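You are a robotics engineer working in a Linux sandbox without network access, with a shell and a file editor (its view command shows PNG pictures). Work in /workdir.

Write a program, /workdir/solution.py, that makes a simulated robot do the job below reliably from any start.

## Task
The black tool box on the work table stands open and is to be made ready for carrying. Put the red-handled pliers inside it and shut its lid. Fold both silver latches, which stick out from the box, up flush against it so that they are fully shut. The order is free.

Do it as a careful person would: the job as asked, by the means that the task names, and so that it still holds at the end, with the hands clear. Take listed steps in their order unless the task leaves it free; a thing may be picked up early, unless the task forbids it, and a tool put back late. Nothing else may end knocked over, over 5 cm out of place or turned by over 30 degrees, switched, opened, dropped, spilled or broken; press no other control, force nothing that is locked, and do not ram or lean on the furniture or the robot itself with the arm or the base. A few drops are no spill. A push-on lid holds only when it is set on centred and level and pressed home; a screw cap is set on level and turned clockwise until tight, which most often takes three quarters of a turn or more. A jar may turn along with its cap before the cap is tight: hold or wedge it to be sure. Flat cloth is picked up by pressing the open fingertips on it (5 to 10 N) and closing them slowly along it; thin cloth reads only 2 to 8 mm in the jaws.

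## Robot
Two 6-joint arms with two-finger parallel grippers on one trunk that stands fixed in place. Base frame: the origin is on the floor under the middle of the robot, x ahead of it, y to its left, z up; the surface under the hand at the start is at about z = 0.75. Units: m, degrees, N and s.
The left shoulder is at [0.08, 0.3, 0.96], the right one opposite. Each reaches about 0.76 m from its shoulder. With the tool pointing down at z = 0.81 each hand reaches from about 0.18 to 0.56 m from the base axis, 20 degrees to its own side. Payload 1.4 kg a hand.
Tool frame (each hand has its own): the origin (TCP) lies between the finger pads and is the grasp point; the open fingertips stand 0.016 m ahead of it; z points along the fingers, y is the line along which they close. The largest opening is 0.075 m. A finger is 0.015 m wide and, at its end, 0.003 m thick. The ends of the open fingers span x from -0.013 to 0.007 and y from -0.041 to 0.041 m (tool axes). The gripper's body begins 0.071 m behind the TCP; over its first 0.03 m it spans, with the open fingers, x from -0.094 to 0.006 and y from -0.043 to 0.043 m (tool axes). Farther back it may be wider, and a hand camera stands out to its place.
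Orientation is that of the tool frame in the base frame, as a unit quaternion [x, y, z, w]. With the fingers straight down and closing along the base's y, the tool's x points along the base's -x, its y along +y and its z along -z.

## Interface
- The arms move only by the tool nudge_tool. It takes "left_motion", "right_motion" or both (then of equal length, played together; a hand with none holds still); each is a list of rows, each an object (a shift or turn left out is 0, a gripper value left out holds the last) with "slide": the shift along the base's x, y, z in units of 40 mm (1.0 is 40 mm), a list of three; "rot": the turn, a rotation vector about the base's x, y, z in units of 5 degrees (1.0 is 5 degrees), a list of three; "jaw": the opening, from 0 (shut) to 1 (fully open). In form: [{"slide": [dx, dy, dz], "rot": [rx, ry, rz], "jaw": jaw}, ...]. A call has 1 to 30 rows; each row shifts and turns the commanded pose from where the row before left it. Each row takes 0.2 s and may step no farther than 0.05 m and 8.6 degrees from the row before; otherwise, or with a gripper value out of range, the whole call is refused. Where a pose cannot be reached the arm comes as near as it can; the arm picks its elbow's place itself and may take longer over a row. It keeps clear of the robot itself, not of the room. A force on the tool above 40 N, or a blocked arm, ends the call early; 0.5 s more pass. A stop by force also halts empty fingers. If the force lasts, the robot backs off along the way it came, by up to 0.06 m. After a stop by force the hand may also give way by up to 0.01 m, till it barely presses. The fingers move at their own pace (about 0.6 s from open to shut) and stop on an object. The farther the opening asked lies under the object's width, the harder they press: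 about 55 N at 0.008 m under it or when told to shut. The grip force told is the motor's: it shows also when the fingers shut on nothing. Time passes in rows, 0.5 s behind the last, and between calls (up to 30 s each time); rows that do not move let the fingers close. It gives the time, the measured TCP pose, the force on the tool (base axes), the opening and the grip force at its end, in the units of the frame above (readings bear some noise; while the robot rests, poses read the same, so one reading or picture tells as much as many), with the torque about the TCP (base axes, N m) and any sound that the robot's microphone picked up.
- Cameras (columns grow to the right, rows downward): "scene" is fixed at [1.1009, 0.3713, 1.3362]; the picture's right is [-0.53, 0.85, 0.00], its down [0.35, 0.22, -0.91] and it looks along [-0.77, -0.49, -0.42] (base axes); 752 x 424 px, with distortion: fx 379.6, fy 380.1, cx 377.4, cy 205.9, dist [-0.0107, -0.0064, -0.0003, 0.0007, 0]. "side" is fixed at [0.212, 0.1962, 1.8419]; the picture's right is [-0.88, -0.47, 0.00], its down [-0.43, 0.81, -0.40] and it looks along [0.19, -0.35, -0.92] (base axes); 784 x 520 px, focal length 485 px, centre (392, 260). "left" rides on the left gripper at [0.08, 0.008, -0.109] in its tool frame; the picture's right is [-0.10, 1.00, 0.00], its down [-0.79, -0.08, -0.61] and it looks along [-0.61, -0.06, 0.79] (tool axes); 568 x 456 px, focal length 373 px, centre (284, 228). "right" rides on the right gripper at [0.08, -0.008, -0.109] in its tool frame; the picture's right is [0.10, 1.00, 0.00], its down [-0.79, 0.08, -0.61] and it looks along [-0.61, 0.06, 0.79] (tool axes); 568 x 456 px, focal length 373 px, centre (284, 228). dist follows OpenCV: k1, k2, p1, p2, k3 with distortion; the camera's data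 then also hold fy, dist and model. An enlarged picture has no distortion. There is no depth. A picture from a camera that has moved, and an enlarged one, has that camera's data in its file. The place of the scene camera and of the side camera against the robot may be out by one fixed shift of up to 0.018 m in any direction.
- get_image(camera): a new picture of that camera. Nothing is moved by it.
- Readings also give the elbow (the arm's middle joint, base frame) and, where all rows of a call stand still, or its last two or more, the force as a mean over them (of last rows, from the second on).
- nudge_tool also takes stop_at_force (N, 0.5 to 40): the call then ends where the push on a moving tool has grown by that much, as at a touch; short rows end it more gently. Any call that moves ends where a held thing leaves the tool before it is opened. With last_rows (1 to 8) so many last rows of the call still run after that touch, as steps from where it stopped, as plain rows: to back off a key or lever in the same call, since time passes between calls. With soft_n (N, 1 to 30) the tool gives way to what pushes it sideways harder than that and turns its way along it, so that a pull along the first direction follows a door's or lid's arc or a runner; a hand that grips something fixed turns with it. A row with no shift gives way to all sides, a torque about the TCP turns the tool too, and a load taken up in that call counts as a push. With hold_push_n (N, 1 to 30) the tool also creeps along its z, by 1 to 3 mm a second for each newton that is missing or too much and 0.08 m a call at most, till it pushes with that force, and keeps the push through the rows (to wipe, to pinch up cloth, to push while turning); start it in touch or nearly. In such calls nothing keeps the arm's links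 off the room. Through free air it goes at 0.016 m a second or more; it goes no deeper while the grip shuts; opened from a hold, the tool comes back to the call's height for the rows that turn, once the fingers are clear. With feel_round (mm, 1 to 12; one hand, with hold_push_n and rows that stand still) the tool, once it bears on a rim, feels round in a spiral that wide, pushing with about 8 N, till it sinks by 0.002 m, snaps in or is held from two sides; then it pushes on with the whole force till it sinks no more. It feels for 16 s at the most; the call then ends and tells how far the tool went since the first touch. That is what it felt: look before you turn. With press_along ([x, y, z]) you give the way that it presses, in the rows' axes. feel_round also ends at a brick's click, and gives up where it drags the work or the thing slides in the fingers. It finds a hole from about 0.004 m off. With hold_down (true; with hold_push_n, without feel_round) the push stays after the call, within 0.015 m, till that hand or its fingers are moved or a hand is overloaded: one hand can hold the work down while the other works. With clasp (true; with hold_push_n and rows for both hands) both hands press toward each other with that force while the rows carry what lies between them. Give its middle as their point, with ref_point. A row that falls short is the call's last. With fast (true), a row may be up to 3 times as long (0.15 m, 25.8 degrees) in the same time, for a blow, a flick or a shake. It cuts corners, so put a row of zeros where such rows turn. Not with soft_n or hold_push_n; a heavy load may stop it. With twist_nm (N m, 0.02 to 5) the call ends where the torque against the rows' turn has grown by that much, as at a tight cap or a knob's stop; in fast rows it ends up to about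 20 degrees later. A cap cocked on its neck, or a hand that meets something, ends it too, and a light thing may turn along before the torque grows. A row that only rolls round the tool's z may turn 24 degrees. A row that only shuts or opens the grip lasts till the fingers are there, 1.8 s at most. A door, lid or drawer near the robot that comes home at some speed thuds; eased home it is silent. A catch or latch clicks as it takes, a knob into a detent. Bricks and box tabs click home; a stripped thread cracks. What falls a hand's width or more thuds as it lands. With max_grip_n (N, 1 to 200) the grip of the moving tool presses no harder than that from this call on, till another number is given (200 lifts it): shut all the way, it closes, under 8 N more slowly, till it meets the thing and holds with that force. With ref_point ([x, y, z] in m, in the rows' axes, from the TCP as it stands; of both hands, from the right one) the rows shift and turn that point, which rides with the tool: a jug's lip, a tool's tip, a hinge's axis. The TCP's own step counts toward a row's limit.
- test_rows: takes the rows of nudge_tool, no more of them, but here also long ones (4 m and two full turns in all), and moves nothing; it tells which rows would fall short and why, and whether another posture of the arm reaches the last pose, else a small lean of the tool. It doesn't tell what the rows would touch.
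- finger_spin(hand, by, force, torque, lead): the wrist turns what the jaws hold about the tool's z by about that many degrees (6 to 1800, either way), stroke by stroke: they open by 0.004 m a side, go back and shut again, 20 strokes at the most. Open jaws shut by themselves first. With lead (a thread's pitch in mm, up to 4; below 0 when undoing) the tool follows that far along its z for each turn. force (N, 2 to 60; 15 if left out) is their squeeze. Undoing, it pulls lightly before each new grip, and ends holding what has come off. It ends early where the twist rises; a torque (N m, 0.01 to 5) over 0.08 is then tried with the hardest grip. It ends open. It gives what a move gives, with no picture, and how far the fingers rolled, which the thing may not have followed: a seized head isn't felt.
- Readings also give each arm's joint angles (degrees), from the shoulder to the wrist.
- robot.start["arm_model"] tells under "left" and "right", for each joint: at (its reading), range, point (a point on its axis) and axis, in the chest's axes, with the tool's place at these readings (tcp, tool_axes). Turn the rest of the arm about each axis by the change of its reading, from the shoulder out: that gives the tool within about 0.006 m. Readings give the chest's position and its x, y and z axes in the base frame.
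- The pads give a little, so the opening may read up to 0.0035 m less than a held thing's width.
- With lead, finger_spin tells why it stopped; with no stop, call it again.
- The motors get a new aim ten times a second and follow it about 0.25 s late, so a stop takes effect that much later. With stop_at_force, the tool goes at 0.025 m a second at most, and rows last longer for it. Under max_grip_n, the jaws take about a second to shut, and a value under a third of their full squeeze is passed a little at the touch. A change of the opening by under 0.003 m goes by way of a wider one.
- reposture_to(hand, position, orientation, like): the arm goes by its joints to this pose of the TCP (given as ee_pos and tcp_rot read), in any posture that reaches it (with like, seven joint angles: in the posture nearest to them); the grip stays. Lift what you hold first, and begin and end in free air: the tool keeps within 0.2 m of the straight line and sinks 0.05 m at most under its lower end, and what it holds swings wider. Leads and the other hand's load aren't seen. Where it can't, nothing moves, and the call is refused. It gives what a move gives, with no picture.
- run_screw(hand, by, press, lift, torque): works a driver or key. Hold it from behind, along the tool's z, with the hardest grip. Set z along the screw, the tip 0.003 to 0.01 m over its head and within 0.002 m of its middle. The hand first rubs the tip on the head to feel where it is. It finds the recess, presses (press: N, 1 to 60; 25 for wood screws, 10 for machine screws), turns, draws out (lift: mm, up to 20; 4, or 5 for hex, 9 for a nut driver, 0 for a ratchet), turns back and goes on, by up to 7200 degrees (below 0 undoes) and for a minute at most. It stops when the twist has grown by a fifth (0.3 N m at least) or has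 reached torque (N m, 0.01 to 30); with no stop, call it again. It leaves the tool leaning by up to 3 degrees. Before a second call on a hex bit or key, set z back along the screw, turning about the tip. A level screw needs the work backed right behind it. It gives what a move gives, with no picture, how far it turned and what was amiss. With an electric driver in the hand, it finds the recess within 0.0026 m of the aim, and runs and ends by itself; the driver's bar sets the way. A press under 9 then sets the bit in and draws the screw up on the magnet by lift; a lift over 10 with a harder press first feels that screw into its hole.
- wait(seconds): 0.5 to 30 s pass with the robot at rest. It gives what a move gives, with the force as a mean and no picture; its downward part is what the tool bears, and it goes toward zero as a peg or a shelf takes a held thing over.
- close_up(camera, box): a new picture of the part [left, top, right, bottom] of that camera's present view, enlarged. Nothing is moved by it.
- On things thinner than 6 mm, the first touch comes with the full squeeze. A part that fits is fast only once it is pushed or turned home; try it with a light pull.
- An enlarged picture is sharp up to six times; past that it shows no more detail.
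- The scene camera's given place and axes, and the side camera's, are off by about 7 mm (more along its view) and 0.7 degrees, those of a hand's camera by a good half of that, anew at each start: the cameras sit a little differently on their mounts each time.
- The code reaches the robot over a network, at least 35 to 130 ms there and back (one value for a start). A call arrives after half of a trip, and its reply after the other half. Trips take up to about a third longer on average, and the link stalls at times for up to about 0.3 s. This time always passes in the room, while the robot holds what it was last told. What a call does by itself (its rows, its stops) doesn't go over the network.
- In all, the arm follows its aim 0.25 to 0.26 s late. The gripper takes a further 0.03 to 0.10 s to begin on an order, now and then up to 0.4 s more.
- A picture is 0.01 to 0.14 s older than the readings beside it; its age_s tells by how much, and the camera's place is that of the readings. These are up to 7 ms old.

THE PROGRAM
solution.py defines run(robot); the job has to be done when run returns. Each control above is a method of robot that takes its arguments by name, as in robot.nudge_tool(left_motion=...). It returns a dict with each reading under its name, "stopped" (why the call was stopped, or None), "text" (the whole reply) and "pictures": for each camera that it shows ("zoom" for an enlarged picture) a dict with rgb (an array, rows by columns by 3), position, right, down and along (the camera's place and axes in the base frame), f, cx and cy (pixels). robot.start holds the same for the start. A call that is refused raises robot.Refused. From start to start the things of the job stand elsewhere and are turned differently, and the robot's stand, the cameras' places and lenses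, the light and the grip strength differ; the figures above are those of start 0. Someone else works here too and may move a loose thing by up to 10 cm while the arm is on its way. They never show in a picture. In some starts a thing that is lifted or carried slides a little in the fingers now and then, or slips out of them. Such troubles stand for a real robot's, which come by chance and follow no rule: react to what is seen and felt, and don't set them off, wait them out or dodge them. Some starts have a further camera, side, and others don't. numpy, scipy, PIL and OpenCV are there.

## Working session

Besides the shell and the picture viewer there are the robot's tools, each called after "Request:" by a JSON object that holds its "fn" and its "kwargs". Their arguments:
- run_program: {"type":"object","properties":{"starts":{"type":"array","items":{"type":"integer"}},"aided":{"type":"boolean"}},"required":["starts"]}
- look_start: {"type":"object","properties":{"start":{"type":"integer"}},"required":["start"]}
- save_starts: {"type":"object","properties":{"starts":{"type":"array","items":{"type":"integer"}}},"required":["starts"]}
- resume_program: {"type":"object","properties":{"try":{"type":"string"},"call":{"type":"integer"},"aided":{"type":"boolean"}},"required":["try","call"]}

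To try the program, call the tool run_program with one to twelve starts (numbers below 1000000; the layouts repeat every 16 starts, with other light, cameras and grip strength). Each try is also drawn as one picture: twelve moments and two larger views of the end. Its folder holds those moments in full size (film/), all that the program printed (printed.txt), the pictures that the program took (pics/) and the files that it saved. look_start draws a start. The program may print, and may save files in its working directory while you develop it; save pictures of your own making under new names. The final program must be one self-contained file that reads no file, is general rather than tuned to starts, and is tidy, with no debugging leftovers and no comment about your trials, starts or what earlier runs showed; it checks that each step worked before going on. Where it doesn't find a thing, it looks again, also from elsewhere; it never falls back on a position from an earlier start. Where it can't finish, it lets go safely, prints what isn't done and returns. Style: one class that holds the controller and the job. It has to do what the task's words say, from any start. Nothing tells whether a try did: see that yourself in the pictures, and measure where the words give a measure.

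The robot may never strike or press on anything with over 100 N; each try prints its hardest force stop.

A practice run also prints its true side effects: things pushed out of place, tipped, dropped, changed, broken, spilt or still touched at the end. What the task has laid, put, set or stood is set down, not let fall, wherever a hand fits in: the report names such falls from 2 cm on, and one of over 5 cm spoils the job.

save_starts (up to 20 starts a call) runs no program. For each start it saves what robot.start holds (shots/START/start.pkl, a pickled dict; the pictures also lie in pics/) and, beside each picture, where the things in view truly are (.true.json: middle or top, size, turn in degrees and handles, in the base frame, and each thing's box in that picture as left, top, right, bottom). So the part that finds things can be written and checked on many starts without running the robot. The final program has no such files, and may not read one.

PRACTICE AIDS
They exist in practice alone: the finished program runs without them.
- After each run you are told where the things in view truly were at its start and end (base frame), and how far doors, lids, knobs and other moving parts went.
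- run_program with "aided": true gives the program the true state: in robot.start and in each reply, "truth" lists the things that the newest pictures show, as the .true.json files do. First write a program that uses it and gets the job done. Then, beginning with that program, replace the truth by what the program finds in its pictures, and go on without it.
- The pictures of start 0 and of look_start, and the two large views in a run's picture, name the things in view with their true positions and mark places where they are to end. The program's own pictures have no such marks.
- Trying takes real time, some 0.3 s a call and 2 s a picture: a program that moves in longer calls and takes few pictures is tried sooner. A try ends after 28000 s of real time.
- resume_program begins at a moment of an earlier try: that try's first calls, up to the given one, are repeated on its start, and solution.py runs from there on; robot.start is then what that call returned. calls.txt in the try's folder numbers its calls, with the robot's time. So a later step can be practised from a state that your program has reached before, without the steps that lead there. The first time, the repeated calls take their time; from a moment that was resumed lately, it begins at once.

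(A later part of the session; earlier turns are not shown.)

```bash
cd /workdir; cp dev/main_v32.py solution.py; sed -n '/^PROPPED/,$p' runs/042_start331/log.txt | grep "fit3d\|spot\|!!\|seize\|pick_up\|search\|inspect" | sed 's/eyes//; s/truth.*//' | cut -c1-250 | sed 's/^ *//' | uniq | head -44; echo ======; sed -n '1,/^PROP /p' runs/042_start328/log.txt | grep -A1 "!! \|seize\|^ *tug\|note_obs\|plan_lifting" | grep -v "^--\|travel\|draw_back" | sed 's/lid 105.0 L 100.0 R 100.0 box \[[^]]*\]//; s/err \[[^]]*\] \[[^]]*\]//' | cut -c1-200 | sed 's/^ *//' | uniq | head -40
```

```text
inspect_pliers ['right']
fit3d score 0.40 at [ 0.374 -0.013  0.836] x [0.123 0.26  0.958] z [-0.498 -0.819  0.286] spread 22  [[0.2, -0.06, 1.12], [0.99, 0.63, 1.2], [0.38, -0.25, 1.12], [0.32, -0.12, 1.05]] 
spot scene score 0.39 shown 0.98 at [ 0.719 -0.049  0.756] -175.0 spread 24 raised 0.000
spot right score 0.57 shown 0.43 at [ 0.783 -0.351  0.756] -121.8 spread 0 raised 0.000
spot left score 0.90 shown 0.39 at [ 0.45  -0.02   0.763] -46.9 spread 34 raised 0.000
inspect_pliers ['right']
spot right score 0.74 shown 0.77 at [0.377 0.022 0.764] 74.5 spread 25 raised 0.000
spot right score 0.59 shown 0.78 at [ 0.407 -0.002  0.756] 39.1 spread 27 raised 0.000
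spot right score 0.66 shown 0.80 at [0.404 0.015 0.757] 52.3 spread 27 raised 0.000
fit3d score 0.61 at [ 0.372 -0.014  0.835] x [0.114 0.268 0.957] z [-0.488 -0.823  0.289] spread 24  [[0.2, -0.08, 1.08], [0.98, 0.63, 1.19], [0.3, -0.19, 1.16], [0.29, -0.17, 1.15]] 
pick_up []
search (0.21, 'left', [[-61.0, 44.0, 59.0, 74.0, -26.0, -102.0], [-47.0, 31.0, 92.0, 47.0, -24.0, -86.0]])
search (0.74, 'left', [[-75.0, 48.0, 65.0, 74.0, -25.0, 57.0], [-56.0, 36.0, 83.0, 59.0, -25.0, 78.0]])
search (-1.82, 'left', [[-74.0, 69.0, 44.0, 74.0, -32.0, 67.0], [-66.0, 48.0, 100.0, 34.0, -33.0, 77.0]])
search None
search (2.28, 'right', [[27.0, -27.0, 156.0, -5.0, -27.0, -20.0], [39.0, 10.0, 142.0, -31.0, -17.0, -12.0]])
search (2.47, 'right', [[24.0, -31.0, 161.0, -18.0, -33.0, -15.0], [39.0, 7.0, 145.0, -43.0, -19.0, -9.0]])
search (-2.16, 'right', [[54.0, -28.0, 147.0, 9.0, 16.0, -3.0], [58.0, 26.0, 147.0, -43.0, 19.0, -0.0]])
search None
inspect_pliers ['right']
fit3d score 0.58 at [ 0.375 -0.011  0.833] x [0.156 0.301 0.941] z [-0.474 -0.813  0.338] spread 23  [[0.28, -0.03, 1.16], [0.98, 0.63, 1.19], [0.24, -0.24, 1.18], [0.26, -0.2, 1.15]] 
search (2.31, 'right', [[26.0, -22.0, 153.0, -5.0, -28.0, -20.0], [39.0, 13.0, 139.0, -29.0, -18.0, -12.0]])
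search (2.5, 'right', [[25.0, -26.0, 159.0, -19.0, -32.0, -14.0], [38.0, 10.0, 142.0, -42.0, -20.0, -9.0]])
search (-2.12, 'right', [[55.0, -24.0, 147.0, 7.0, 18.0, -2.0], [58.0, 27.0, 146.0, -43.0, 19.0, 0.0]])
search None
seize ['right']
spot right score 0.36 shown 0.60 at [0.299 0.047 0.866] 124.0 spread 23 raised 0.000
!! the pliers are no longer where they were
inspect_pliers ['right']
fit3d score 0.32 at [ 0.374 -0.013  0.835] x [0.097 0.234 0.967] z [-0.468 -0.847  0.252] spread 23  [[0.16, -0.03, 1.09], [0.98, 0.63, 1.2], [0.41, -0.27, 1.16], [0.29, -0.2, 1.05]] 
spot scene score 0.39 shown 0.98 at [ 0.719 -0.049  0.756] -175.2 spread 24 raised 0.000
spot right score 0.98 shown 0.44 at [0.353 0.113 0.756] 49.0 spread 24 raised 0.000
inspect_pliers ['left']
spot left score 0.36 shown 0.63 at [0.368 0.019 0.756] -33.1 spread 40 raised 0.000
fit3d score 0.26 at [ 0.349 -0.017  0.841] x [0.432 0.291 0.854] z [-0.896  0.243  0.371] spread 12  [[0.24, 0.31, 1.08], [0.98, 0.63, 1.19], [0.14, 0.11, 1.07], [0.09, 0.18, 1.14]] 
spot left score 0.44 shown 0.42 at [0.503 0.355 0.757] -147.5 spread 0 raised 0.000
spot right score 0.40 shown 0.87 at [ 0.767 -0.352  0.757] -119.5 spread 23 raised 0.000
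spot left score 0.53 shown 0.41 at [0.824 0.191 0.757] 59.1 spread 32 raised 0.000
spot left score 0.64 shown 0.37 at [ 0.377 -0.021  0.764] 96.1 spread 6 raised 0.000
inspect_pliers ['right']
spot right score 0.57 shown 0.67 at [0.378 0.043 0.757] -7.4 spread 40 raised 0.000
spot right score 0.57 shown 0.71 at [0.4   0.01  0.757] 50.5 spread 26 raised 0.000
spot right score 0.61 shown 0.74 at [0.395 0.019 0.757] 59.7 spread 25 raised 0.000
fit3d score 0.41 at [ 0.37  -0.017  0.837] x [0.123 0.257 0.958] z [-0.44  -0.852  0.285] spread 23  [[0.23, -0.19, 1.14], [0.98, 0.63, 1.19], [0.38, -0.25, 1.14], [0.24, -0.16, 1.11]] 
======
seize ['right']
!! the pliers have moved
seize ['right']
note_obstacle ['right']
!! something lies too close beside the pliers
seize ['right']
tug ['right']
r t162.6 n3 tip [-0.073 -0.455  0.001]  trim [ 0. -2. -2.] F [3.3, 2.3, -2.3] T [-0.08, 0.06, 0.11] w 0.0127   |  pl [0.341, -0.273, 0.758] -44.0 tilt 1
seize ['right']
note_obstacle ['right']
!! something lies too close beside the pliers
seize ['right']
tug ['right']
r t268.6 n2 tip [-0.072 -0.502  0.001]  trim [-0. -1. -3.] F [4.9, -0.2, -4.0] T [0.02, 0.08, 0.08] w 0.013   |  pl [0.287, -0.312, 0.758] -62.0 tilt 1
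seize ['right']
note_obstacle ['right']
!! something lies too close beside the pliers
seize ['right']
note_obstacle ['right']
!! something lies too close beside the pliers
seize ['right']
tug ['right']
r t431.9 n2 tip [-0.047 -0.555  0.004]  trim [ 1. -1. -3.] F [2.8, -1.5, -3.2] T [0.0, 0.09, 0.03] w 0.0134   |  pl [0.247, -0.346, 0.758] -82.0 tilt 1
seize ['right']
tug ['right']
r t502.2 n2 tip [-0.016 -0.578  0.004]  trim [-2. -0. -3.] F [3.3, -2.0, -0.4] T [0.22, 0.09, -0.04] w 0.024   |  pl [0.239, -0.293, 0.758] -98.0 tilt 1
seize ['right']
plan_lifting ['right']
search (2.11, 'right', [[28.0, 18.0, 143.0, 29.0, 12.0, -54.0], [26.0, -13.0, 121.0, 74.0, 12.0, -55.0]])
```

```bash
cd /workdir && ls && ls dev && wc -l main.py solution.py dev/main_v32.py && cmp solution.py dev/main_v32.py && echo same
```

```text
dev
dump.py
gm.py
main.py
mk.sh
mont.py
pics
runs
shots
solution.py
start0
v
b1.py
b50.py
base.py
body.py
bx.sh
cal1.py
cam1.pkl
dims.pkl
e10.py
e11.py
e12.py
e13.py
e14.py
e15.py
e16.py
e17.py
e18.py
e19.py
e2.py
e20.py
e21.py
e22.py
e23.py
e24.py
e25.py
e26.py
e27.py
e28.py
e29.py
e3.py
e30.py
e31.py
e32.py
e33.py
e34.py
e35.py
e36.py
e4.py
e5.py
e6.py
e7.py
e8.py
e9.py
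ed.py
f1.py
f2.py
fitdims.py
fits7.pkl
fits_13_104.pkl
fits_13_106.pkl
fits_13_107.pkl
fits_15_102.pkl
fits_15_108.pkl
fits_15_111.pkl
fits_19_208.pkl
fits_19_209.pkl
fits_19_210.pkl
fits_19_211.pkl
fits_19_212.pkl
fits_19_213.pkl
fits_19_214.pkl
fits_19_215.pkl
g_24_208.pkl
g_24_210.pkl
g_24_216.pkl
g_24_220.pkl
g_24_221.pkl
g_24_222.pkl
g_24_223.pkl
g_25_220.pkl
g_25_224.pkl
g_25_225.pkl
g_25_226.pkl
g_25_227.pkl
g_25_228.pkl
g_25_229.pkl
g_25_230.pkl
g_26_226.pkl
g_26_230.pkl
g_26_231.pkl
g_26_232.pkl
g_26_233.pkl
g_26_234.pkl
g_26_235.pkl
g_26_236.pkl
g_27_226.pkl
g_27_237.pkl
g_27_238.pkl
g_27_239.pkl
g_27_240.pkl
g_27_241.pkl
g_27_242.pkl
g_27_243.pkl
grip.py
handfit.py
inbox.py
kin.py
log.py
main_v12.py
main_v13.py
main_v16.py
main_v18.py
main_v23.py
main_v25.py
main_v27.py
main_v31.py
main_v32.py
main_v34.py
main_v35.py
mkres.py
mkres2.py
mp.py
o1.txt
o2.txt
off.py
prop.py
rp.py
sl.sh
sum.sh
t.py
t1.py
t10.py
t11.py
t12.py
t13.py
t14.py
t17.py
t18.py
t19.py
t2.py
t20.py
t21.py
t22.py
t23.py
t24.py
t25.py
t26.py
t27.py
t28.py
t29.py
t3.py
t30.py
t31.py
t32.py
t33.py
t34.py
t35.py
t36.py
t37.py
t38.py
t4.py
t40.py
t41.py
t42.py
t43.py
t44.py
t45.py
t46.py
t5.py
t50.py
t51.py
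t52.py
t53.py
t54.py
t55.py
t56.py
t57.py
t6.py
t7.py
t8.py
t9.py
t_box.py
t_pl.py
t_plan.py
  1660 main.py
  1576 solution.py
  1576 dev/main_v32.py
  4812 total
same
```

```bash
cd /workdir && diff dev/main_v32.py main.py | head -500
```

```text
140,141c140,141
<     left = np.c_[half, np.zeros(len(half))] @ turn(Z, pliers.spread / 2)[:3, :3]
<     return place(pliers.pose, np.vstack([left, left * (1, -1, 1)]))
---
>     left = np.c_[half, np.zeros(len(half))] @ turn(Z, pliers.spread / 2)[..., :3, :3]
>     return place(pliers.pose, np.concatenate([left, left * (1, -1, 1)], -2))
151c151
<     return place(pliers.pose, [(PLIERS_BALANCE, 0, 0)])[0]
---
>     return place(pliers.pose, [(PLIERS_BALANCE, 0, 0)])[..., 0, :]
157a158,165
> def tints(rgb):
>     """How red and how bright the pixels are, each from 0 to 1."""
>     r, g, b = np.float32(rgb).transpose(2, 0, 1)
>     saturation = (r - np.maximum(g, b)) / (np.minimum(r, 160) + 15)  # overexposed handles look pink
>     red = np.clip((saturation - 0.15) / 0.2, 0, 1) * np.clip(3 - 10 * (g - b) / (r + 15), 0, 1)
>     return red, np.clip((np.minimum(g, b) - 60) / 70, 0, 1)
> 
> 
667c675
<     def viewpoint(self, side, points, groups, near=None, from_above=False):
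---
>     def viewpoint(self, side, points, groups, near=None, bearing=None):
670a679
>         With a bearing, the camera is to be close to the points and on that side of them.
687c696
<         if from_above:
---
>         if bearing is not None:
689c698
<             effort += 0.8 * (1 - rays[:, Z] / norm(rays, axis=1)) + 0.5 * norm(rays, axis=1)
---
>             effort += 0.8 * (1 - rays @ bearing / norm(rays, axis=1) / norm(bearing)) + 0.5 * norm(rays, axis=1)
983a993,999
>     def pattern_points(self, step):
>         """Points (x, y) of the left half's pattern, and the weights for red and for steel of them and their twins."""
>         x, y = np.meshgrid(np.arange(-0.146, 0.054, step), np.arange(-0.03, 0.042, step))
>         weights = np.array(self.half_pattern(x, y))
>         used = weights.any(0)
>         return np.c_[x[used], y[used]], np.tile(weights[:, used], 2)
> 
992,995c1008,1009
<         r, g, b = cv2.remap(np.float32(picture["rgb"]), np.float32(pixels), None, cv2.INTER_LINEAR).transpose(2, 0, 1)
<         saturation = (r - np.maximum(g, b)) / (np.minimum(r, 160) + 15)  # overexposed handles look pink
<         red = np.clip((saturation - 0.15) / 0.2, 0, 1) * np.clip(3 - 10 * (g - b) / (r + 15), 0, 1)
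<         return np.float32([red, np.clip((np.minimum(g, b) - 60) / 70, 0, 1), free]) * framed
---
>         rgb = cv2.remap(np.float32(picture["rgb"]), np.float32(pixels), None, cv2.INTER_LINEAR)
>         return np.float32([*tints(rgb), free]) * framed
1022,1025c1036
<         x, y = np.meshgrid(np.arange(-0.146, 0.054, 0.0015), np.arange(-0.03, 0.042, 0.0015))
<         weights = np.array(self.half_pattern(x, y))
<         used = weights.any(0)
<         half, weights = np.c_[x[used], y[used]], np.tile(weights[:, used], 2)
---
>         half, weights = self.pattern_points(0.0015)
1041a1053,1092
>     def fit_pliers(self, looks, centre):
>         """The pliers, however they lie around the centre (x, y), that match best in looks (picture, camera's pose).
> 
>         Many guesses are bred, each with a handle through a spot that is red from all sides.
>         The score is that in the third best picture.
>         """
>         half, weights = self.pattern_points(0.004)
>         maps = [cv2.GaussianBlur(np.dstack(tints(picture["rgb"])), (0, 0),
>                                  0.002 * picture["f"] / norm(camera[:3, 3] - (*centre, self.table)))
>                 for picture, camera in looks]
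> 
>         def pliers(handle, spread):
>             return Pliers(handle @ shift(*np.negative(HANDLE[2])) @ turn(Z, spread / 2), spread)
> 
>         def sample(points):
>             for (picture, camera), image in zip(looks, maps):
>                 pixels, framed = self.project(picture, place(inv(camera), points))
>                 u, v = np.moveaxis(np.rint(pixels * framed[..., None]).astype(int), -1, 0)
>                 yield image[v, u] * framed[..., None]
> 
>         def scores(guess):
>             points = outline(guess, half)
>             sums = [(colours * weights.T).sum((-1, -2)) for colours in sample(points)]
>             return sums / np.maximum(weights, 0).sum() - 20 * np.maximum(self.table - points[..., Z].min(-1), 0)
> 
>         spots = self.rng.uniform((-0.16, -0.16, 0), 0.16, (400000, 3)) + (*centre, self.table)
>         spots = spots[np.argsort(-sum(colours[:, 0] for colours in sample(spots)))[:300]]
>         handles, spreads = to_pose(np.c_[spots, self.rng.normal(0, 2, spots.shape)]), np.zeros(len(spots))
>         for scale in 0.87 ** np.arange(24):
>             changes = scale * self.rng.normal(size=(24, len(spreads), 7)) * (0.02, 0.008, 0.008, 1.5, 0.7, 0.7, 15)
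>             changes[1:] *= self.rng.random(changes[1:].shape) < 0.5
>             changes[0] = 0
>             handles = handles @ to_pose(changes[..., :6].reshape(-1, 6)).reshape(len(changes), -1, 4, 4)
>             spreads = np.clip(spreads + changes[..., 6], 0, 40)
>             totals = scores(pliers(handles, spreads)).sum(0)
>             kept = np.argsort(-totals.max(0))[:int(0.75 * totals.shape[1]) + 2]
>             handles, spreads = (values[totals.argmax(0)[kept], kept] for values in (handles, spreads))
>         best = pliers(handles[0], spreads[0])
>         return Pliers(best.pose @ turn(X, 180 * (best.pose[Z, Z] < 0)), best.spread, np.sort(scores(best))[-3], 1.0)
> 
1043a1095,1096
>         if near and self.aloft(near):
>             return self.match_pliers(picture, near.pose, (0.03, 0.03))[0]
1053,1054c1106,1117
<         """Whether the pliers lie between the box's walls."""
<         return bool((abs(place(inv(self.box), outline(pliers))[:, :2]) < (DEPTH + 0.01, LENGTH + 0.01)).all())
---
>         """Whether the pliers lie between the box's walls and below its rim."""
>         return bool((abs(place(inv(self.box), outline(pliers))) < (DEPTH + 0.01, LENGTH + 0.01, RIM)).all())
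> 
>     def aloft(self, pliers):
>         """Whether the pliers are anywhere but flat on the table or on the box's floor."""
>         return outline(pliers)[:, Z].max() > self.table + 0.04
> 
>     def laid_flat(self, pliers):
>         """The pliers as they would lie on the table right under where they are."""
>         heading = np.degrees(np.arctan2(pliers.pose[Y, X], pliers.pose[X, X]))
>         pose = shift(*middle(pliers)[:2], self.table + PLIERS_MIDDLE) @ turn(Z, heading) @ shift(-PLIERS_BALANCE)
>         return pliers._replace(pose=pose)
1057c1120
<         """Looks from close by for the pliers that are thought to lie there; returns them or None."""
---
>         """Looks from close by for the pliers that are thought to be there; returns them or None."""
1059c1122
<         for _ in range(3):
---
>         for _ in range(0 if self.aloft(pliers) else 3):
1062c1125
<             self.travel(side, self.viewpoint(side, points, np.arange(len(x)), near, from_above=True))
---
>             self.travel(side, self.viewpoint(side, points, np.arange(len(x)), near, bearing=(0, 0, 1)))
1067c1130
<                 return None
---
>                 break
1071c1134,1149
<         return None
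---
>         return self.triangulate_pliers(side, middle(pliers)[:2])
> 
>     def triangulate_pliers(self, side, centre):
>         """Looks from several sides for pliers that may lean on something or lie on top of it; returns them or None."""
>         points = np.hstack(grid(*[(-0.08, -0.03, 0.03, 0.08)] * 2, (0.02, 0.1))) + (*centre, self.table)
>         x, y = (centre - self.shoulder[side][:2]) / norm(centre - self.shoulder[side][:2])
>         looks = []
>         for bearing in ((-y, x, 1.2), (y, -x, 1.2), (-x, -y, 1.2)):
>             self.travel(side, self.viewpoint(side, points, np.arange(len(points)), bearing=bearing))
>             for picture in map(self.take_picture, [side] if looks else [side, *self.fixed_cameras]):
>                 self.observe(picture)
>                 looks.append((picture, inv(self.box) @ self.camera_pose(picture)))
>         pliers = self.fit_pliers([(picture, self.box @ camera) for picture, camera in looks], centre)
>         if pliers.score < 0.44:
>             return None
>         return pliers if self.aloft(pliers) else self.laid_flat(pliers)
1135c1213
<                      @ self.hold(pitch, lean, jaw))
---
>                      @ (leaning(0, pitch, lean) if self.aloft(self.pliers) else self.hold(pitch, lean, jaw)))
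1238a1317,1321
>         if self.aloft(self.pliers):
>             if self.sink(side, self.pliers.pose @ path[3]):
>                 self.move(side, self.pliers.pose @ path[4], pace=0.008)
>                 self.settle(side, self.pliers.pose @ path[4], within=0.003, most=0.015)
>             return self.grip(side, 0.0)
1293c1376,1379
<         """Slides and turns the pinched pliers, by no more than is of use, to where there is room to grasp them."""
---
>         """Slides and turns the pinched pliers, by no more than is of use, to where there is room to grasp them.
> 
>         They are not drawn out beyond the box's front, where the table may end.
>         """
1301,1302c1387,1392
<         gain = np.minimum(self.room_to_grasp(slides[:, -1] @ self.pliers.pose), 0.04 if self.obstacles else 0.022)
<         for slide in slides[np.argmax(gain - effort - 5 * squeeze), 1:]:
---
>         start = self.laid_flat(self.pliers)
>         ends = slides[:, -1] @ start.pose
>         before, after = (middle(Pliers(inv(self.box) @ poses))[..., X] for poses in (start.pose, ends))
>         outward = np.maximum(min(before, -DEPTH - 0.02) - after, 0)
>         gain = np.minimum(self.room_to_grasp(ends), 0.04 if self.obstacles else 0.022)
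>         for slide in slides[np.argmax(gain - effort - 5 * (squeeze + outward)), 1:]:
1311c1401
<         """Whether the hand still has the pliers; if not, they are taken to lie under it."""
---
>         """Whether the hand still has the pliers; if not, it is noted where they have left it."""
1313c1403
<             self.pliers, self.load[side] = self.lying_below(side), None
---
>             self.pliers, self.load[side] = moved(self.load[side], self.tool(side)), None
1316,1321d1405
<     def lying_below(self, side):
<         """The held pliers, as they would lie on the table right under the hand."""
<         pose = self.tool(side) @ self.load[side].pose
<         heading = np.degrees(np.arctan2(pose[Y, X], pose[X, X]))
<         return Pliers(shift(*pose[:2, 3], self.table + PLIERS_MIDDLE) @ turn(Z, heading))
< 
1343c1427
<         self.pliers, self.load[side] = self.lying_below(side), None
---
>         self.pliers, self.load[side] = self.laid_flat(moved(self.load[side], self.tool(side))), None
```

```bash
cd /workdir && sed -n 1,420p main.py
```

```text
"""Puts the pliers into the tool box, eases its lid shut and folds up both latches.

The box is found by fitting a model of its edges to the pictures. Every fit also tells how far
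that camera and its arm are out, so the hands are aimed by where they truly are. Each step picks
the best of many tool paths by reach and clearance, and is checked before the next one begins.
Units are metres and degrees; joint angles and the estimator's state are in radians.
"""
from collections import namedtuple

import cv2
import numpy as np
from numpy.linalg import inv, norm
from scipy.ndimage import map_coordinates
from scipy.optimize import minimize
from scipy.spatial.transform import Rotation

X, Y, Z = range(3)
SIDES = ("left", "right")

# The box. Its frame lies in the middle of its floor: x toward the hinge, y along it, z up.
DEPTH, LENGTH, WALL = 0.1025, 0.2, 0.003  # half depth, half length, wall
BOTTOM, RIM, LID_TOP = -0.004, 0.1185, 0.1745
HINGE = (0.108, 0.0, 0.1195)
LATCH_PIVOTS = ((-0.1085, 0.11, 0.091), (-0.1085, -0.11, 0.091))
LATCH_PLATE = ((-0.0115, -0.021, -0.002), (-0.0085, 0.021, 0.052))  # from its pivot, when shut
BODY, LID, LEFT_LATCH, RIGHT_LATCH = range(4)
PART_NAMES = ("body", "lid", "left latch", "right latch")
WIDE_OPEN = (0.0, 105.0, 100.0, 100.0)
HANDOVER = 60.0  # a lid that is out of reach is drawn to this angle by one hand, for the other to take
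# The fingertips' track (x, z): down in front of a latch, in under it, up, home, and away again.
LATCH_TRACK = ((-0.2, 0.16), (-0.19, 0.05), (-0.135, 0.05), (-0.135, 0.105), (-0.129, 0.121), (-0.113, 0.121),
               (-0.18, 0.16))

# The pliers. Their frame lies in the pivot, x toward the jaws; the lines (x, y) are those of the left half.
HANDLE = ((-0.125, 0.0205), (-0.105, 0.021), (-0.087, 0.021), (-0.067, 0.019), (-0.047, 0.0168), (-0.036, 0.015))
STEEL = ((-0.026, 0.0125), (-0.01, 0.007), (0.0, 0.0), (0.016, -0.006), (0.036, -0.004))
PLIERS_BALANCE = -0.052  # where they are carried
PLIERS_MIDDLE = 0.009  # above what they lie on
DANGLING = ((0, 0, -0.045), (0, 0, -0.085))  # from the tool, should they swing down in the fingers
HELD = 0.05  # the jaws' opening across both handles
PITCHES = (-30, -15, 0, 15, 30)  # of the tool along the pliers
# Where they are and how far they are spread; how well they matched in a picture, and how much of them showed.
Pliers = namedtuple("Pliers", "pose spread score shown", defaults=(0.0, 0.0, 0.0))

# The robot.
TABLE = 0.75
CLUTTER = 0.09  # the hands travel higher than this above the table
OBSTACLE = (0.05, 0.12, CLUTTER / 2)  # the half size given to a thing that a hand has met there
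JOINT_ERRORS = np.radians([1.0, 1.0, 1.5, 3.5, 2.0, 4.0])  # typical, between the read and the true angles
BUMP = 12.0  # newtons; more than the joints' friction shows on the way down
OPEN, PINCH = 0.075, 0.038  # openings of the jaws
UPPER_ARM, FOREARM, FOREARM_CRANK, WRIST = 0.264, 0.2522, 0.2402, 0.074
TOOL_LENGTH, TOOL_CRANK = 0.1663, 0.044
TRUNK = (((-0.06, -0.44, 0.8), (0.17, 0.44, 0.87)), ((-0.05, -0.04, 0.87), (0.04, 0.04, 1.6)))
DOWN = np.diag([-1.0, 1.0, -1.0, 1.0])
FINGERTIP = np.array([(1, 0, 0, 0.003), (0, 1, 0, 0), (0, 0, 1, -0.016), (0, 0, 0, 1)])  # the tool, from its tips
# Balls (x, y, z, radius) in the tool's frame; a finger's y counts from its pad outward.
FINGER_BALLS = np.array([
    (-0.005, 0.001, 0.010, 0.007), (-0.007, 0.003, -0.004, 0.011), (-0.005, 0.006, -0.022, 0.012),
    (-0.025, 0.005, -0.022, 0.011), (-0.008, 0.012, -0.044, 0.016), (-0.035, 0.012, -0.044, 0.016),
    (-0.060, 0.012, -0.050, 0.014), (-0.082, 0.012, -0.060, 0.013), (-0.008, 0.017, -0.065, 0.016),
    (-0.045, 0.017, -0.065, 0.016)])
HAND_BALLS = np.array(
    [(x, y, -0.075, 0.017) for x in (-0.008, -0.044, -0.08) for y in (-0.034, -0.011, 0.011, 0.034)]
    + [(-0.044, 0, z, 0.033) for z in (-0.1, -0.135, -0.17)] + [(-0.08, 0, -0.095, 0.02)]
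    + [(x, 0, -0.12, 0.012) for x in (0.0, 0.025, 0.05)] + [(0.086, 0, -0.117, 0.025)])

# The rows of the estimator's state, six values each: the box's pose, and the errors of the arms and cameras.
ROWS = {"box": 0, "left arm": 1, "right arm": 2, "left": 3, "right": 4, "scene": 5, "side": 6, "shoulders": 7}


def other(side):
    return "left" if side == "right" else "right"


def turn(axis, degrees):
    """Turns about a frame's own axis, as 4 x 4 matrices."""
    angle = np.radians(degrees)
    pose = np.zeros(np.shape(angle) + (4, 4)) + np.eye(4)
    i, j = (axis + 1) % 3, (axis + 2) % 3
    pose[..., i, i] = pose[..., j, j] = np.cos(angle)
    pose[..., j, i], pose[..., i, j] = np.sin(angle), -np.sin(angle)
    return pose


def shift(x=0.0, y=0.0, z=0.0):
    """Shifts, as 4 x 4 matrices."""
    offset = np.stack(np.broadcast_arrays(x, y, z), -1)
    pose = np.zeros(offset.shape[:-1] + (4, 4)) + np.eye(4)
    pose[..., :3, 3] = offset
    return pose


def to_pose(vector):
    """The pose for a shift and a rotation vector."""
    vector = np.asarray(vector, float)
    pose = shift(vector[..., 0], vector[..., 1], vector[..., 2])
    pose[..., :3, :3] = Rotation.from_rotvec(vector[..., 3:]).as_matrix()
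    return pose


def to_vector(pose):
    """The shift and the rotation vector of a pose."""
    return np.r_[pose[:3, 3], Rotation.from_matrix(pose[:3, :3]).as_rotvec()]


def about(pose, change):
    """The change, made about the pose's origin along the base's axes."""
    return shift(*pose[:3, 3]) @ change @ shift(*-pose[:3, 3])


def place(pose, points):
    """Points (n, 3) of a frame in the frame that holds it."""
    return np.asarray(points) @ np.swapaxes(pose[..., :3, :3], -1, -2) + pose[..., None, :3, 3]


def grid(*values):
    """All combinations of the values, each as a column."""
    return [axis.reshape(-1, 1) for axis in np.meshgrid(*(np.asarray(v, float) for v in values))]


def distances(points, frame, half):
    """From points to a cuboid; below zero inside it."""
    beyond = abs((points - frame[:3, 3]) @ frame[:3, :3]) - half
    return norm(np.maximum(beyond, 0), axis=-1) + np.minimum(beyond.max(-1), 0)


def leaning(heading, tilt, lean=0.0):
    """The tool with its fingers down, tilted forward by tilt and sideways by lean."""
    return turn(Z, heading) @ turn(X, lean) @ turn(Y, -np.asarray(tilt)) @ DOWN


def best_of(plans):
    """The plan with the highest merit, or None."""
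    return max(filter(None, plans), key=lambda plan: plan[0], default=None)


def outline(pliers, half=HANDLE + STEEL):
    """Points (x, y) of the pliers' left half and their twins on the right, in the frame that holds the pliers."""
    left = np.c_[half, np.zeros(len(half))] @ turn(Z, pliers.spread / 2)[..., :3, :3]
    return place(pliers.pose, np.concatenate([left, left * (1, -1, 1)], -2))


def breadth(pliers, along):
    """Across both halves, at that place along them."""
    x, y = np.transpose(HANDLE + STEEL)
    return 2 * (np.interp(along, x, abs(y)) + abs(along) * np.tan(np.radians(pliers.spread / 2))) + 0.012


def middle(pliers):
    return place(pliers.pose, [(PLIERS_BALANCE, 0, 0)])[..., 0, :]


def moved(pliers, change):
    return pliers._replace(pose=change @ pliers.pose)


def tints(rgb):
    """How red and how bright the pixels are, each from 0 to 1."""
    r, g, b = np.float32(rgb).transpose(2, 0, 1)
    saturation = (r - np.maximum(g, b)) / (np.minimum(r, 160) + 15)  # overexposed handles look pink
    red = np.clip((saturation - 0.15) / 0.2, 0, 1) * np.clip(3 - 10 * (g - b) / (r + 15), 0, 1)
    return red, np.clip((np.minimum(g, b) - 60) / 70, 0, 1)


def likely(match):
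    return match.score > 0.56 and match.shown > 0.2


def sure(match):
    return match.score > 0.68 and match.shown > 0.85


class ToolBoxPacker:
    """The controller and the job. A step that cannot go on raises RuntimeError."""

    def __init__(self, robot):
        self.robot = robot
        self.reading = start = robot.start
        self.rng = np.random.default_rng(0)
        self.fixed_cameras = [name for name in ("side", "scene") if name in start["pictures"]]
        self.shoulder, self.joint_sign, self.joint_range = {}, {}, {}
        for side in SIDES:
            model = start["arm_model"][side]
            points, axes = np.array(model["point"]) + start["chest position"], np.array(model["axis"])
            self.shoulder[side] = np.r_[points[0, :2], points[1, 2]]
            self.joint_sign[side] = np.sign([axes[0, Z], 1, 1, 1, -axes[5, X], -axes[6, Z]])
            self.joint_range[side] = np.sort([self.joints_from(side, end) for end in np.transpose(model["range"])], 0)
        self.aim = {side: self.read_pose(side) for side in SIDES}
        self.trim = {side: np.zeros(3) for side in SIDES}
        self.jaw = {side: OPEN for side in SIDES}
        self.adrift = set()  # the hands whose commanded pose is known only roughly since a stop
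        self.load = {side: None for side in SIDES}  # the pliers, in the frame of the tool that holds them
        self.pliers = None  # where they were last known to lie
        self.obstacles = []  # the frames of things met beside them; x points into each
        self.way_up = None  # the path on which they were lifted
        self.drawn = {}  # for a hand that holds the lid, the path on which it has drawn it
        self.ease = {}  # each hand's merit in setting them down, by PITCHES
        self.lenses = {side: dict(start["pictures"][side]) for side in SIDES}
        self.lens_mounts = {side: inv(self.aim[side]) @ self.given_pose(self.lenses[side]) for side in SIDES}

        self.state = np.zeros((len(ROWS), 6))
        self.state[0, Z] = TABLE + 0.01
        self.covariance = self.first_covariance()
        self.last_look = {side: self.read_joints(side) for side in SIDES}
        self.box_found = False
        self.angles = np.array(WIDE_OPEN)
        self.build_box_model()

    # ------------------------------------------------------------------ kinematics

    def joints_from(self, side, degrees):
        """Heading, shoulder, elbow, wrist pitch, wrist swing and roll from the seven readings."""
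        return np.radians(np.delete(degrees, 2) - [0, 0, 0, 0, 90, 0]) * self.joint_sign[side]

    def read_joints(self, side):
        return self.joints_from(side, self.reading[side + "_joint angles"])

    def read_pose(self, side):
        pose = shift(*self.reading[side + "_ee_pos"])
        pose[:3, :3] = Rotation.from_quat(self.reading[side + "_tcp_rot"]).as_matrix()
        return pose

    def joint_errors(self, side):
        return self.state[ROWS[side + " arm"]]

    def shoulder_error(self, side, state=None):
        """The shift of a whole arm against its readings."""
        return (self.state if state is None else state)[ROWS["shoulders"]].reshape(2, 3)[SIDES.index(side)]

    def joints(self, side):
        """The joints' true angles."""
        return self.inverse(side, shift(*self.shoulder_error(side)) @ self.read_pose(side))[0] + self.joint_errors(side)

    def tool(self, side):
        """The tool's true pose."""
        return self.forward(side, self.joints(side))

    def links(self, side, joints):
        """The frames of the upper arm, the forearm, the wrist and the tool; z runs along each."""
        q = np.moveaxis(np.degrees(joints), -1, 0)
        crank = np.degrees(FOREARM_CRANK)
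        shoulder = self.shoulder[side] + self.shoulder_error(side)
        upper = shift(*shoulder) @ turn(Z, q[0]) @ shift(x=0.02) @ turn(Y, q[1])
        fore = upper @ shift(z=UPPER_ARM) @ turn(Y, q[2] - crank)
        wrist = fore @ shift(z=FOREARM) @ turn(Y, q[3] + crank)
        tool = wrist @ shift(z=WRIST) @ turn(X, q[4]) @ turn(Z, q[5]) @ shift(TOOL_CRANK, 0, TOOL_LENGTH)
        return upper, fore, wrist, tool

    def forward(self, side, joints):
        return self.links(side, joints)[-1]

    def inverse(self, side, pose, least_bend=0.0):
        """The joint angles for tool poses, and the degrees left to the nearest joint limit.

        The arm falls short of poses for which its elbow would bend by less than least_bend degrees.
        """
        x, z = pose[..., :3, X], pose[..., :3, Z]
        centre = pose[..., :3, 3] - TOOL_LENGTH * z - TOOL_CRANK * x - self.shoulder[side] - self.shoulder_error(side)
        heading = np.arctan2(centre[..., Y], centre[..., X])
        cos, sin = np.cos(heading), np.sin(heading)
        swing = np.arcsin(np.clip(z[..., X] * sin - z[..., Y] * cos, -1, 1))
        pitch = (np.arctan2(z[..., X] * cos + z[..., Y] * sin, z[..., Z]) + 0.6) % (2 * np.pi) - 0.6
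        out = np.hypot(centre[..., X], centre[..., Y]) - 0.02 - WRIST * np.sin(pitch)
        up = centre[..., Z] - WRIST * np.cos(pitch)
        straightness = (out**2 + up**2 - UPPER_ARM**2 - FOREARM**2) / (2 * UPPER_ARM * FOREARM)
        bend = np.arccos(np.clip(straightness, -1, np.cos(np.radians(least_bend))))
        shoulder = np.arctan2(out, up) - np.arctan2(FOREARM * np.sin(bend), UPPER_ARM + FOREARM * np.cos(bend))
        elbow = bend + FOREARM_CRANK
        unrolled = np.stack([np.cos(pitch) * cos, np.cos(pitch) * sin, -np.sin(pitch)], -1)
        roll = np.arctan2((x * np.cross(z, unrolled)).sum(-1), (x * unrolled).sum(-1))
        joints = np.stack([heading, shoulder, elbow, pitch - shoulder - elbow, swing, roll], -1)
        return joints, self.joint_room(side, joints)

    def joint_room(self, side, joints):
        """Degrees to the nearest limit, by the true and by the read angles; a straight elbow is one."""
        low, high = self.joint_range[side]
        errors = self.joint_errors(side)
        room = np.minimum(joints - low - np.maximum(errors, 0), high - joints + np.minimum(errors, 0)).min(-1)
        return np.degrees(np.minimum(room, joints[..., 2] - FOREARM_CRANK - np.radians(14)))

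    # ------------------------------------------------------------------ the box and the room

    def build_box_model(self):
        """Sets up the box's solids and points along its edges, each in the frame of the shut box."""
        solids, edges = [], []
        for part, closed, rim in ((BODY, BOTTOM, RIM), (LID, LID_TOP, RIM + 0.001)):
            inner = closed + (-BOTTOM if part == BODY else -WALL)
            name = PART_NAMES[part]
            solids.append((part, "floor" if part == BODY else name, (-DEPTH, -LENGTH, closed), (DEPTH, LENGTH, inner)))
            for s in (-1, 1):
                solids.append((part, name, (s * DEPTH, -LENGTH, closed), (s * (DEPTH - WALL), LENGTH, rim)))
                solids.append((part, "lid side" if part == LID else name,
                               (-DEPTH, s * LENGTH, closed), (DEPTH, s * (LENGTH - WALL), rim)))
            for inset, far in ((0.0, closed), (WALL, inner)):
                corners = np.array([(-1, -1), (-1, 1), (1, 1), (1, -1)]) * (DEPTH - inset, LENGTH - inset)
                for a, b in zip(corners, np.roll(corners, 1, 0)):
                    edges += [(part, (*a, rim), (*b, rim)), (part, (*a, far), (*b, far)), (part, (*a, rim), (*a, far))]
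        solids.append((LID, "handle", (-0.008, -0.075, LID_TOP + 0.022), (0.008, 0.075, LID_TOP + 0.038)))
        for part, pivot in zip((LEFT_LATCH, RIGHT_LATCH), LATCH_PIVOTS):
            low, high = np.add(LATCH_PLATE, pivot)
            solids.append((part, PART_NAMES[part], low, high))
            x = (low[X] + high[X]) / 2
            corners = [(x, low[Y], low[Z]), (x, low[Y], high[Z]), (x, high[Y], high[Z]), (x, high[Y], low[Z])]
            edges += [(part, a, b) for a, b in zip(corners, corners[1:])]
        self.solid_part, self.solid_name, low, high = (np.array(column) for column in zip(*solids))
        self.solid_frame, self.solid_half = shift(*((low + high) / 2).T), abs(high - low) / 2
        starts, steps, parts, numbers = [], [], [], []
        for number, (part, a, b) in enumerate(edges):
            count = int(norm(np.subtract(b, a)) / (0.014 if part <= LID else 0.006))
            starts.append(np.linspace(a, b, 2 * count + 1)[1::2])
            steps += [np.subtract(b, a) / count] * count
            parts += [part] * count
            numbers += [number] * count
        self.edge_point, self.edge_step = np.vstack(starts), np.array(steps)
        self.edge_part, self.edge_number = np.array(parts), np.array(numbers)

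    @staticmethod
    def part_pose(part, angle):
        """Where the lid or a latch stands in the box's frame when it is open by that angle."""
        pivot = np.array(HINGE if part == LID else LATCH_PIVOTS[part - LEFT_LATCH])
        return shift(*pivot) @ turn(Y, angle if part == LID else -np.asarray(angle)) @ shift(*-pivot)

    def part_poses(self, angles):
        return np.array([np.eye(4)] + [self.part_pose(part, angles[part]) for part in range(LID, RIGHT_LATCH + 1)])

    def edges(self, angles):
        """The points on the box's edges and the step from each to the next, in the box's frame."""
        poses = self.part_poses(angles)[self.edge_part]
        points = np.einsum("nij,nj->ni", poses[:, :3, :3], self.edge_point) + poses[:, :3, 3]
        return points, np.einsum("nij,nj->ni", poses[:, :3, :3], self.edge_step)

    @staticmethod
    def box_from(vector):
        x, y, z, roll, pitch, yaw = np.moveaxis(vector, -1, 0)
        return shift(x, y, z) @ turn(Z, np.degrees(yaw)) @ turn(Y, np.degrees(pitch)) @ turn(X, np.degrees(roll))

    @property
    def box(self):
        return self.box_from(self.state[0])

    @property
    def table(self):
        """The table's height: that of the box's lower end."""
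        if not self.box_found:
            return TABLE
        return place(self.box, [(0, -LENGTH, BOTTOM), (0, LENGTH, BOTTOM)])[:, Z].min()

    def solids(self, angles=None, box=None, floor=0.0):
        """The frames, half sizes and names of all that is in the way, with the table raised by floor."""
        low, high = np.transpose(TRUNK + (((-2, -2, 0), (2, 2, self.table + floor)),), (1, 0, 2))
        frames, halves, names = shift(*((low + high) / 2).T), (high - low) / 2, np.array(["trunk", "trunk", "table"])
        for frame in self.obstacles:
            frames, halves = np.vstack([frames, [frame]]), np.vstack([halves, OBSTACLE])
            names = np.r_[names, ["obstacle"]]
        if box is None and not self.box_found:
            return frames, halves, names
        parts = self.part_poses(self.angles if angles is None else angles)[self.solid_part]
        placed = (self.box if box is None else box) @ parts @ self.solid_frame
        return np.vstack([frames, placed]), np.vstack([halves, self.solid_half]), np.r_[names, self.solid_name]

    def balls(self, side, joints, jaw):
        """Balls that cover an arm: those of the fingers, the hand, the forearm and the upper arm."""
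        upper, fore, wrist, tool = self.links(side, joints)
        finger = FINGER_BALLS + (0, jaw / 2, 0, 0)
        groups = (
            (tool, np.vstack([finger, finger * (1, -1, 1, 1)])),
            (tool, HAND_BALLS),
            (wrist, np.array([(0, 0, 0, 0.044), (-0.04, 0, WRIST, 0.04), (-0.068, 0, WRIST, 0.04)])),
            (fore, np.array([(-0.055 * (1 - s), 0, s * FOREARM, 0.038) for s in (0.2, 0.4, 0.6, 0.8)])),
            (upper, np.array([(0, 0, s * UPPER_ARM, 0.045) for s in (-0.15, 0, 0.2, 0.4, 0.6, 0.8, 1)])))
        return [(place(frame, balls[:, :3]), balls[:, 3]) for frame, balls in groups]

    def arm_balls(self, side, parked=False):
        """The centres and radii of all balls of an arm, where it is or where it is parked."""
        joints = self.inverse(side, self.rest_pose(side))[0] if parked else self.joints(side)
        centres, radii = zip(*self.balls(side, joints, self.reading[side + "_grip_width"]))
        return np.vstack(centres), np.concatenate(radii)

    def clearance(self, side, joints, jaw, solids, touch=(), load=None, parked=False):
        """The least distance of the arm from the solids, from itself and from the other arm (as it is, or parked).

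        The fingers and the pliers in them (load) may touch the solids named in touch.
        """
        frames, halves, names = solids
        fingers, hand, wrist, fore, upper = self.balls(side, joints, jaw)
        soft = [fingers]
        if load is not None:
            tool = self.forward(side, joints)
            points = np.concatenate([place(tool, outline(load)), tool[..., None, :3, 3] + DANGLING], -2)
            soft.append((points, np.full(points.shape[-2], 0.014)))
        other_arm = self.arm_balls(other(side), parked)
        least = np.full(joints.shape[:-1], np.inf)
        for groups, skipped in ((soft, touch), ([hand, wrist, fore], ())):
            centres = np.concatenate([group[0] for group in groups], -2)
            radii = np.concatenate([group[1] for group in groups])
            for frame, half, name in zip(frames, halves, names):
                if name not in skipped:
                    least = np.minimum(least, (distances(centres, frame, half) - radii).min(-1))
        pairs = [(group, upper) for group in (*soft, hand)]
        pairs += [(group, other_arm) for group in (*soft, hand, wrist, fore)]
        for (a, radii_a), (b, radii_b) in pairs:
            squares = (a**2).sum(-1)[..., None] + (b**2).sum(-1)[..., None, :] - 2 * a @ np.swapaxes(b, -1, -2)
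            least = np.minimum(least, (np.sqrt(np.maximum(squares, 0)) - radii_a[:, None] - radii_b).min((-1, -2)))
        return least

    # ------------------------------------------------------------------ moving

    def move(self, side, poses, jaw=None, pace=0.03):
        """Takes the tool through true poses in straight lines, pace metres a row at most.

        The elbow is kept bent, since an outstretched arm reads its own friction as a large force.
        """
        self.jaw[side] = self.jaw[side] if jaw is None else jaw
        joints = self.inverse(side, np.reshape(poses, (-1, 4, 4)))[0] - self.joint_errors(side)
        joints = self.inverse(side, shift(*self.trim[side]) @ self.forward(side, joints), least_bend=18)[0]
        rows = []
        for goal in shift(*-self.shoulder_error(side)) @ self.forward(side, joints):
            slide = goal[:3, 3] - self.aim[side][:3, 3]
            rotation = np.degrees(to_vector(goal @ inv(self.aim[side]))[3:])
```

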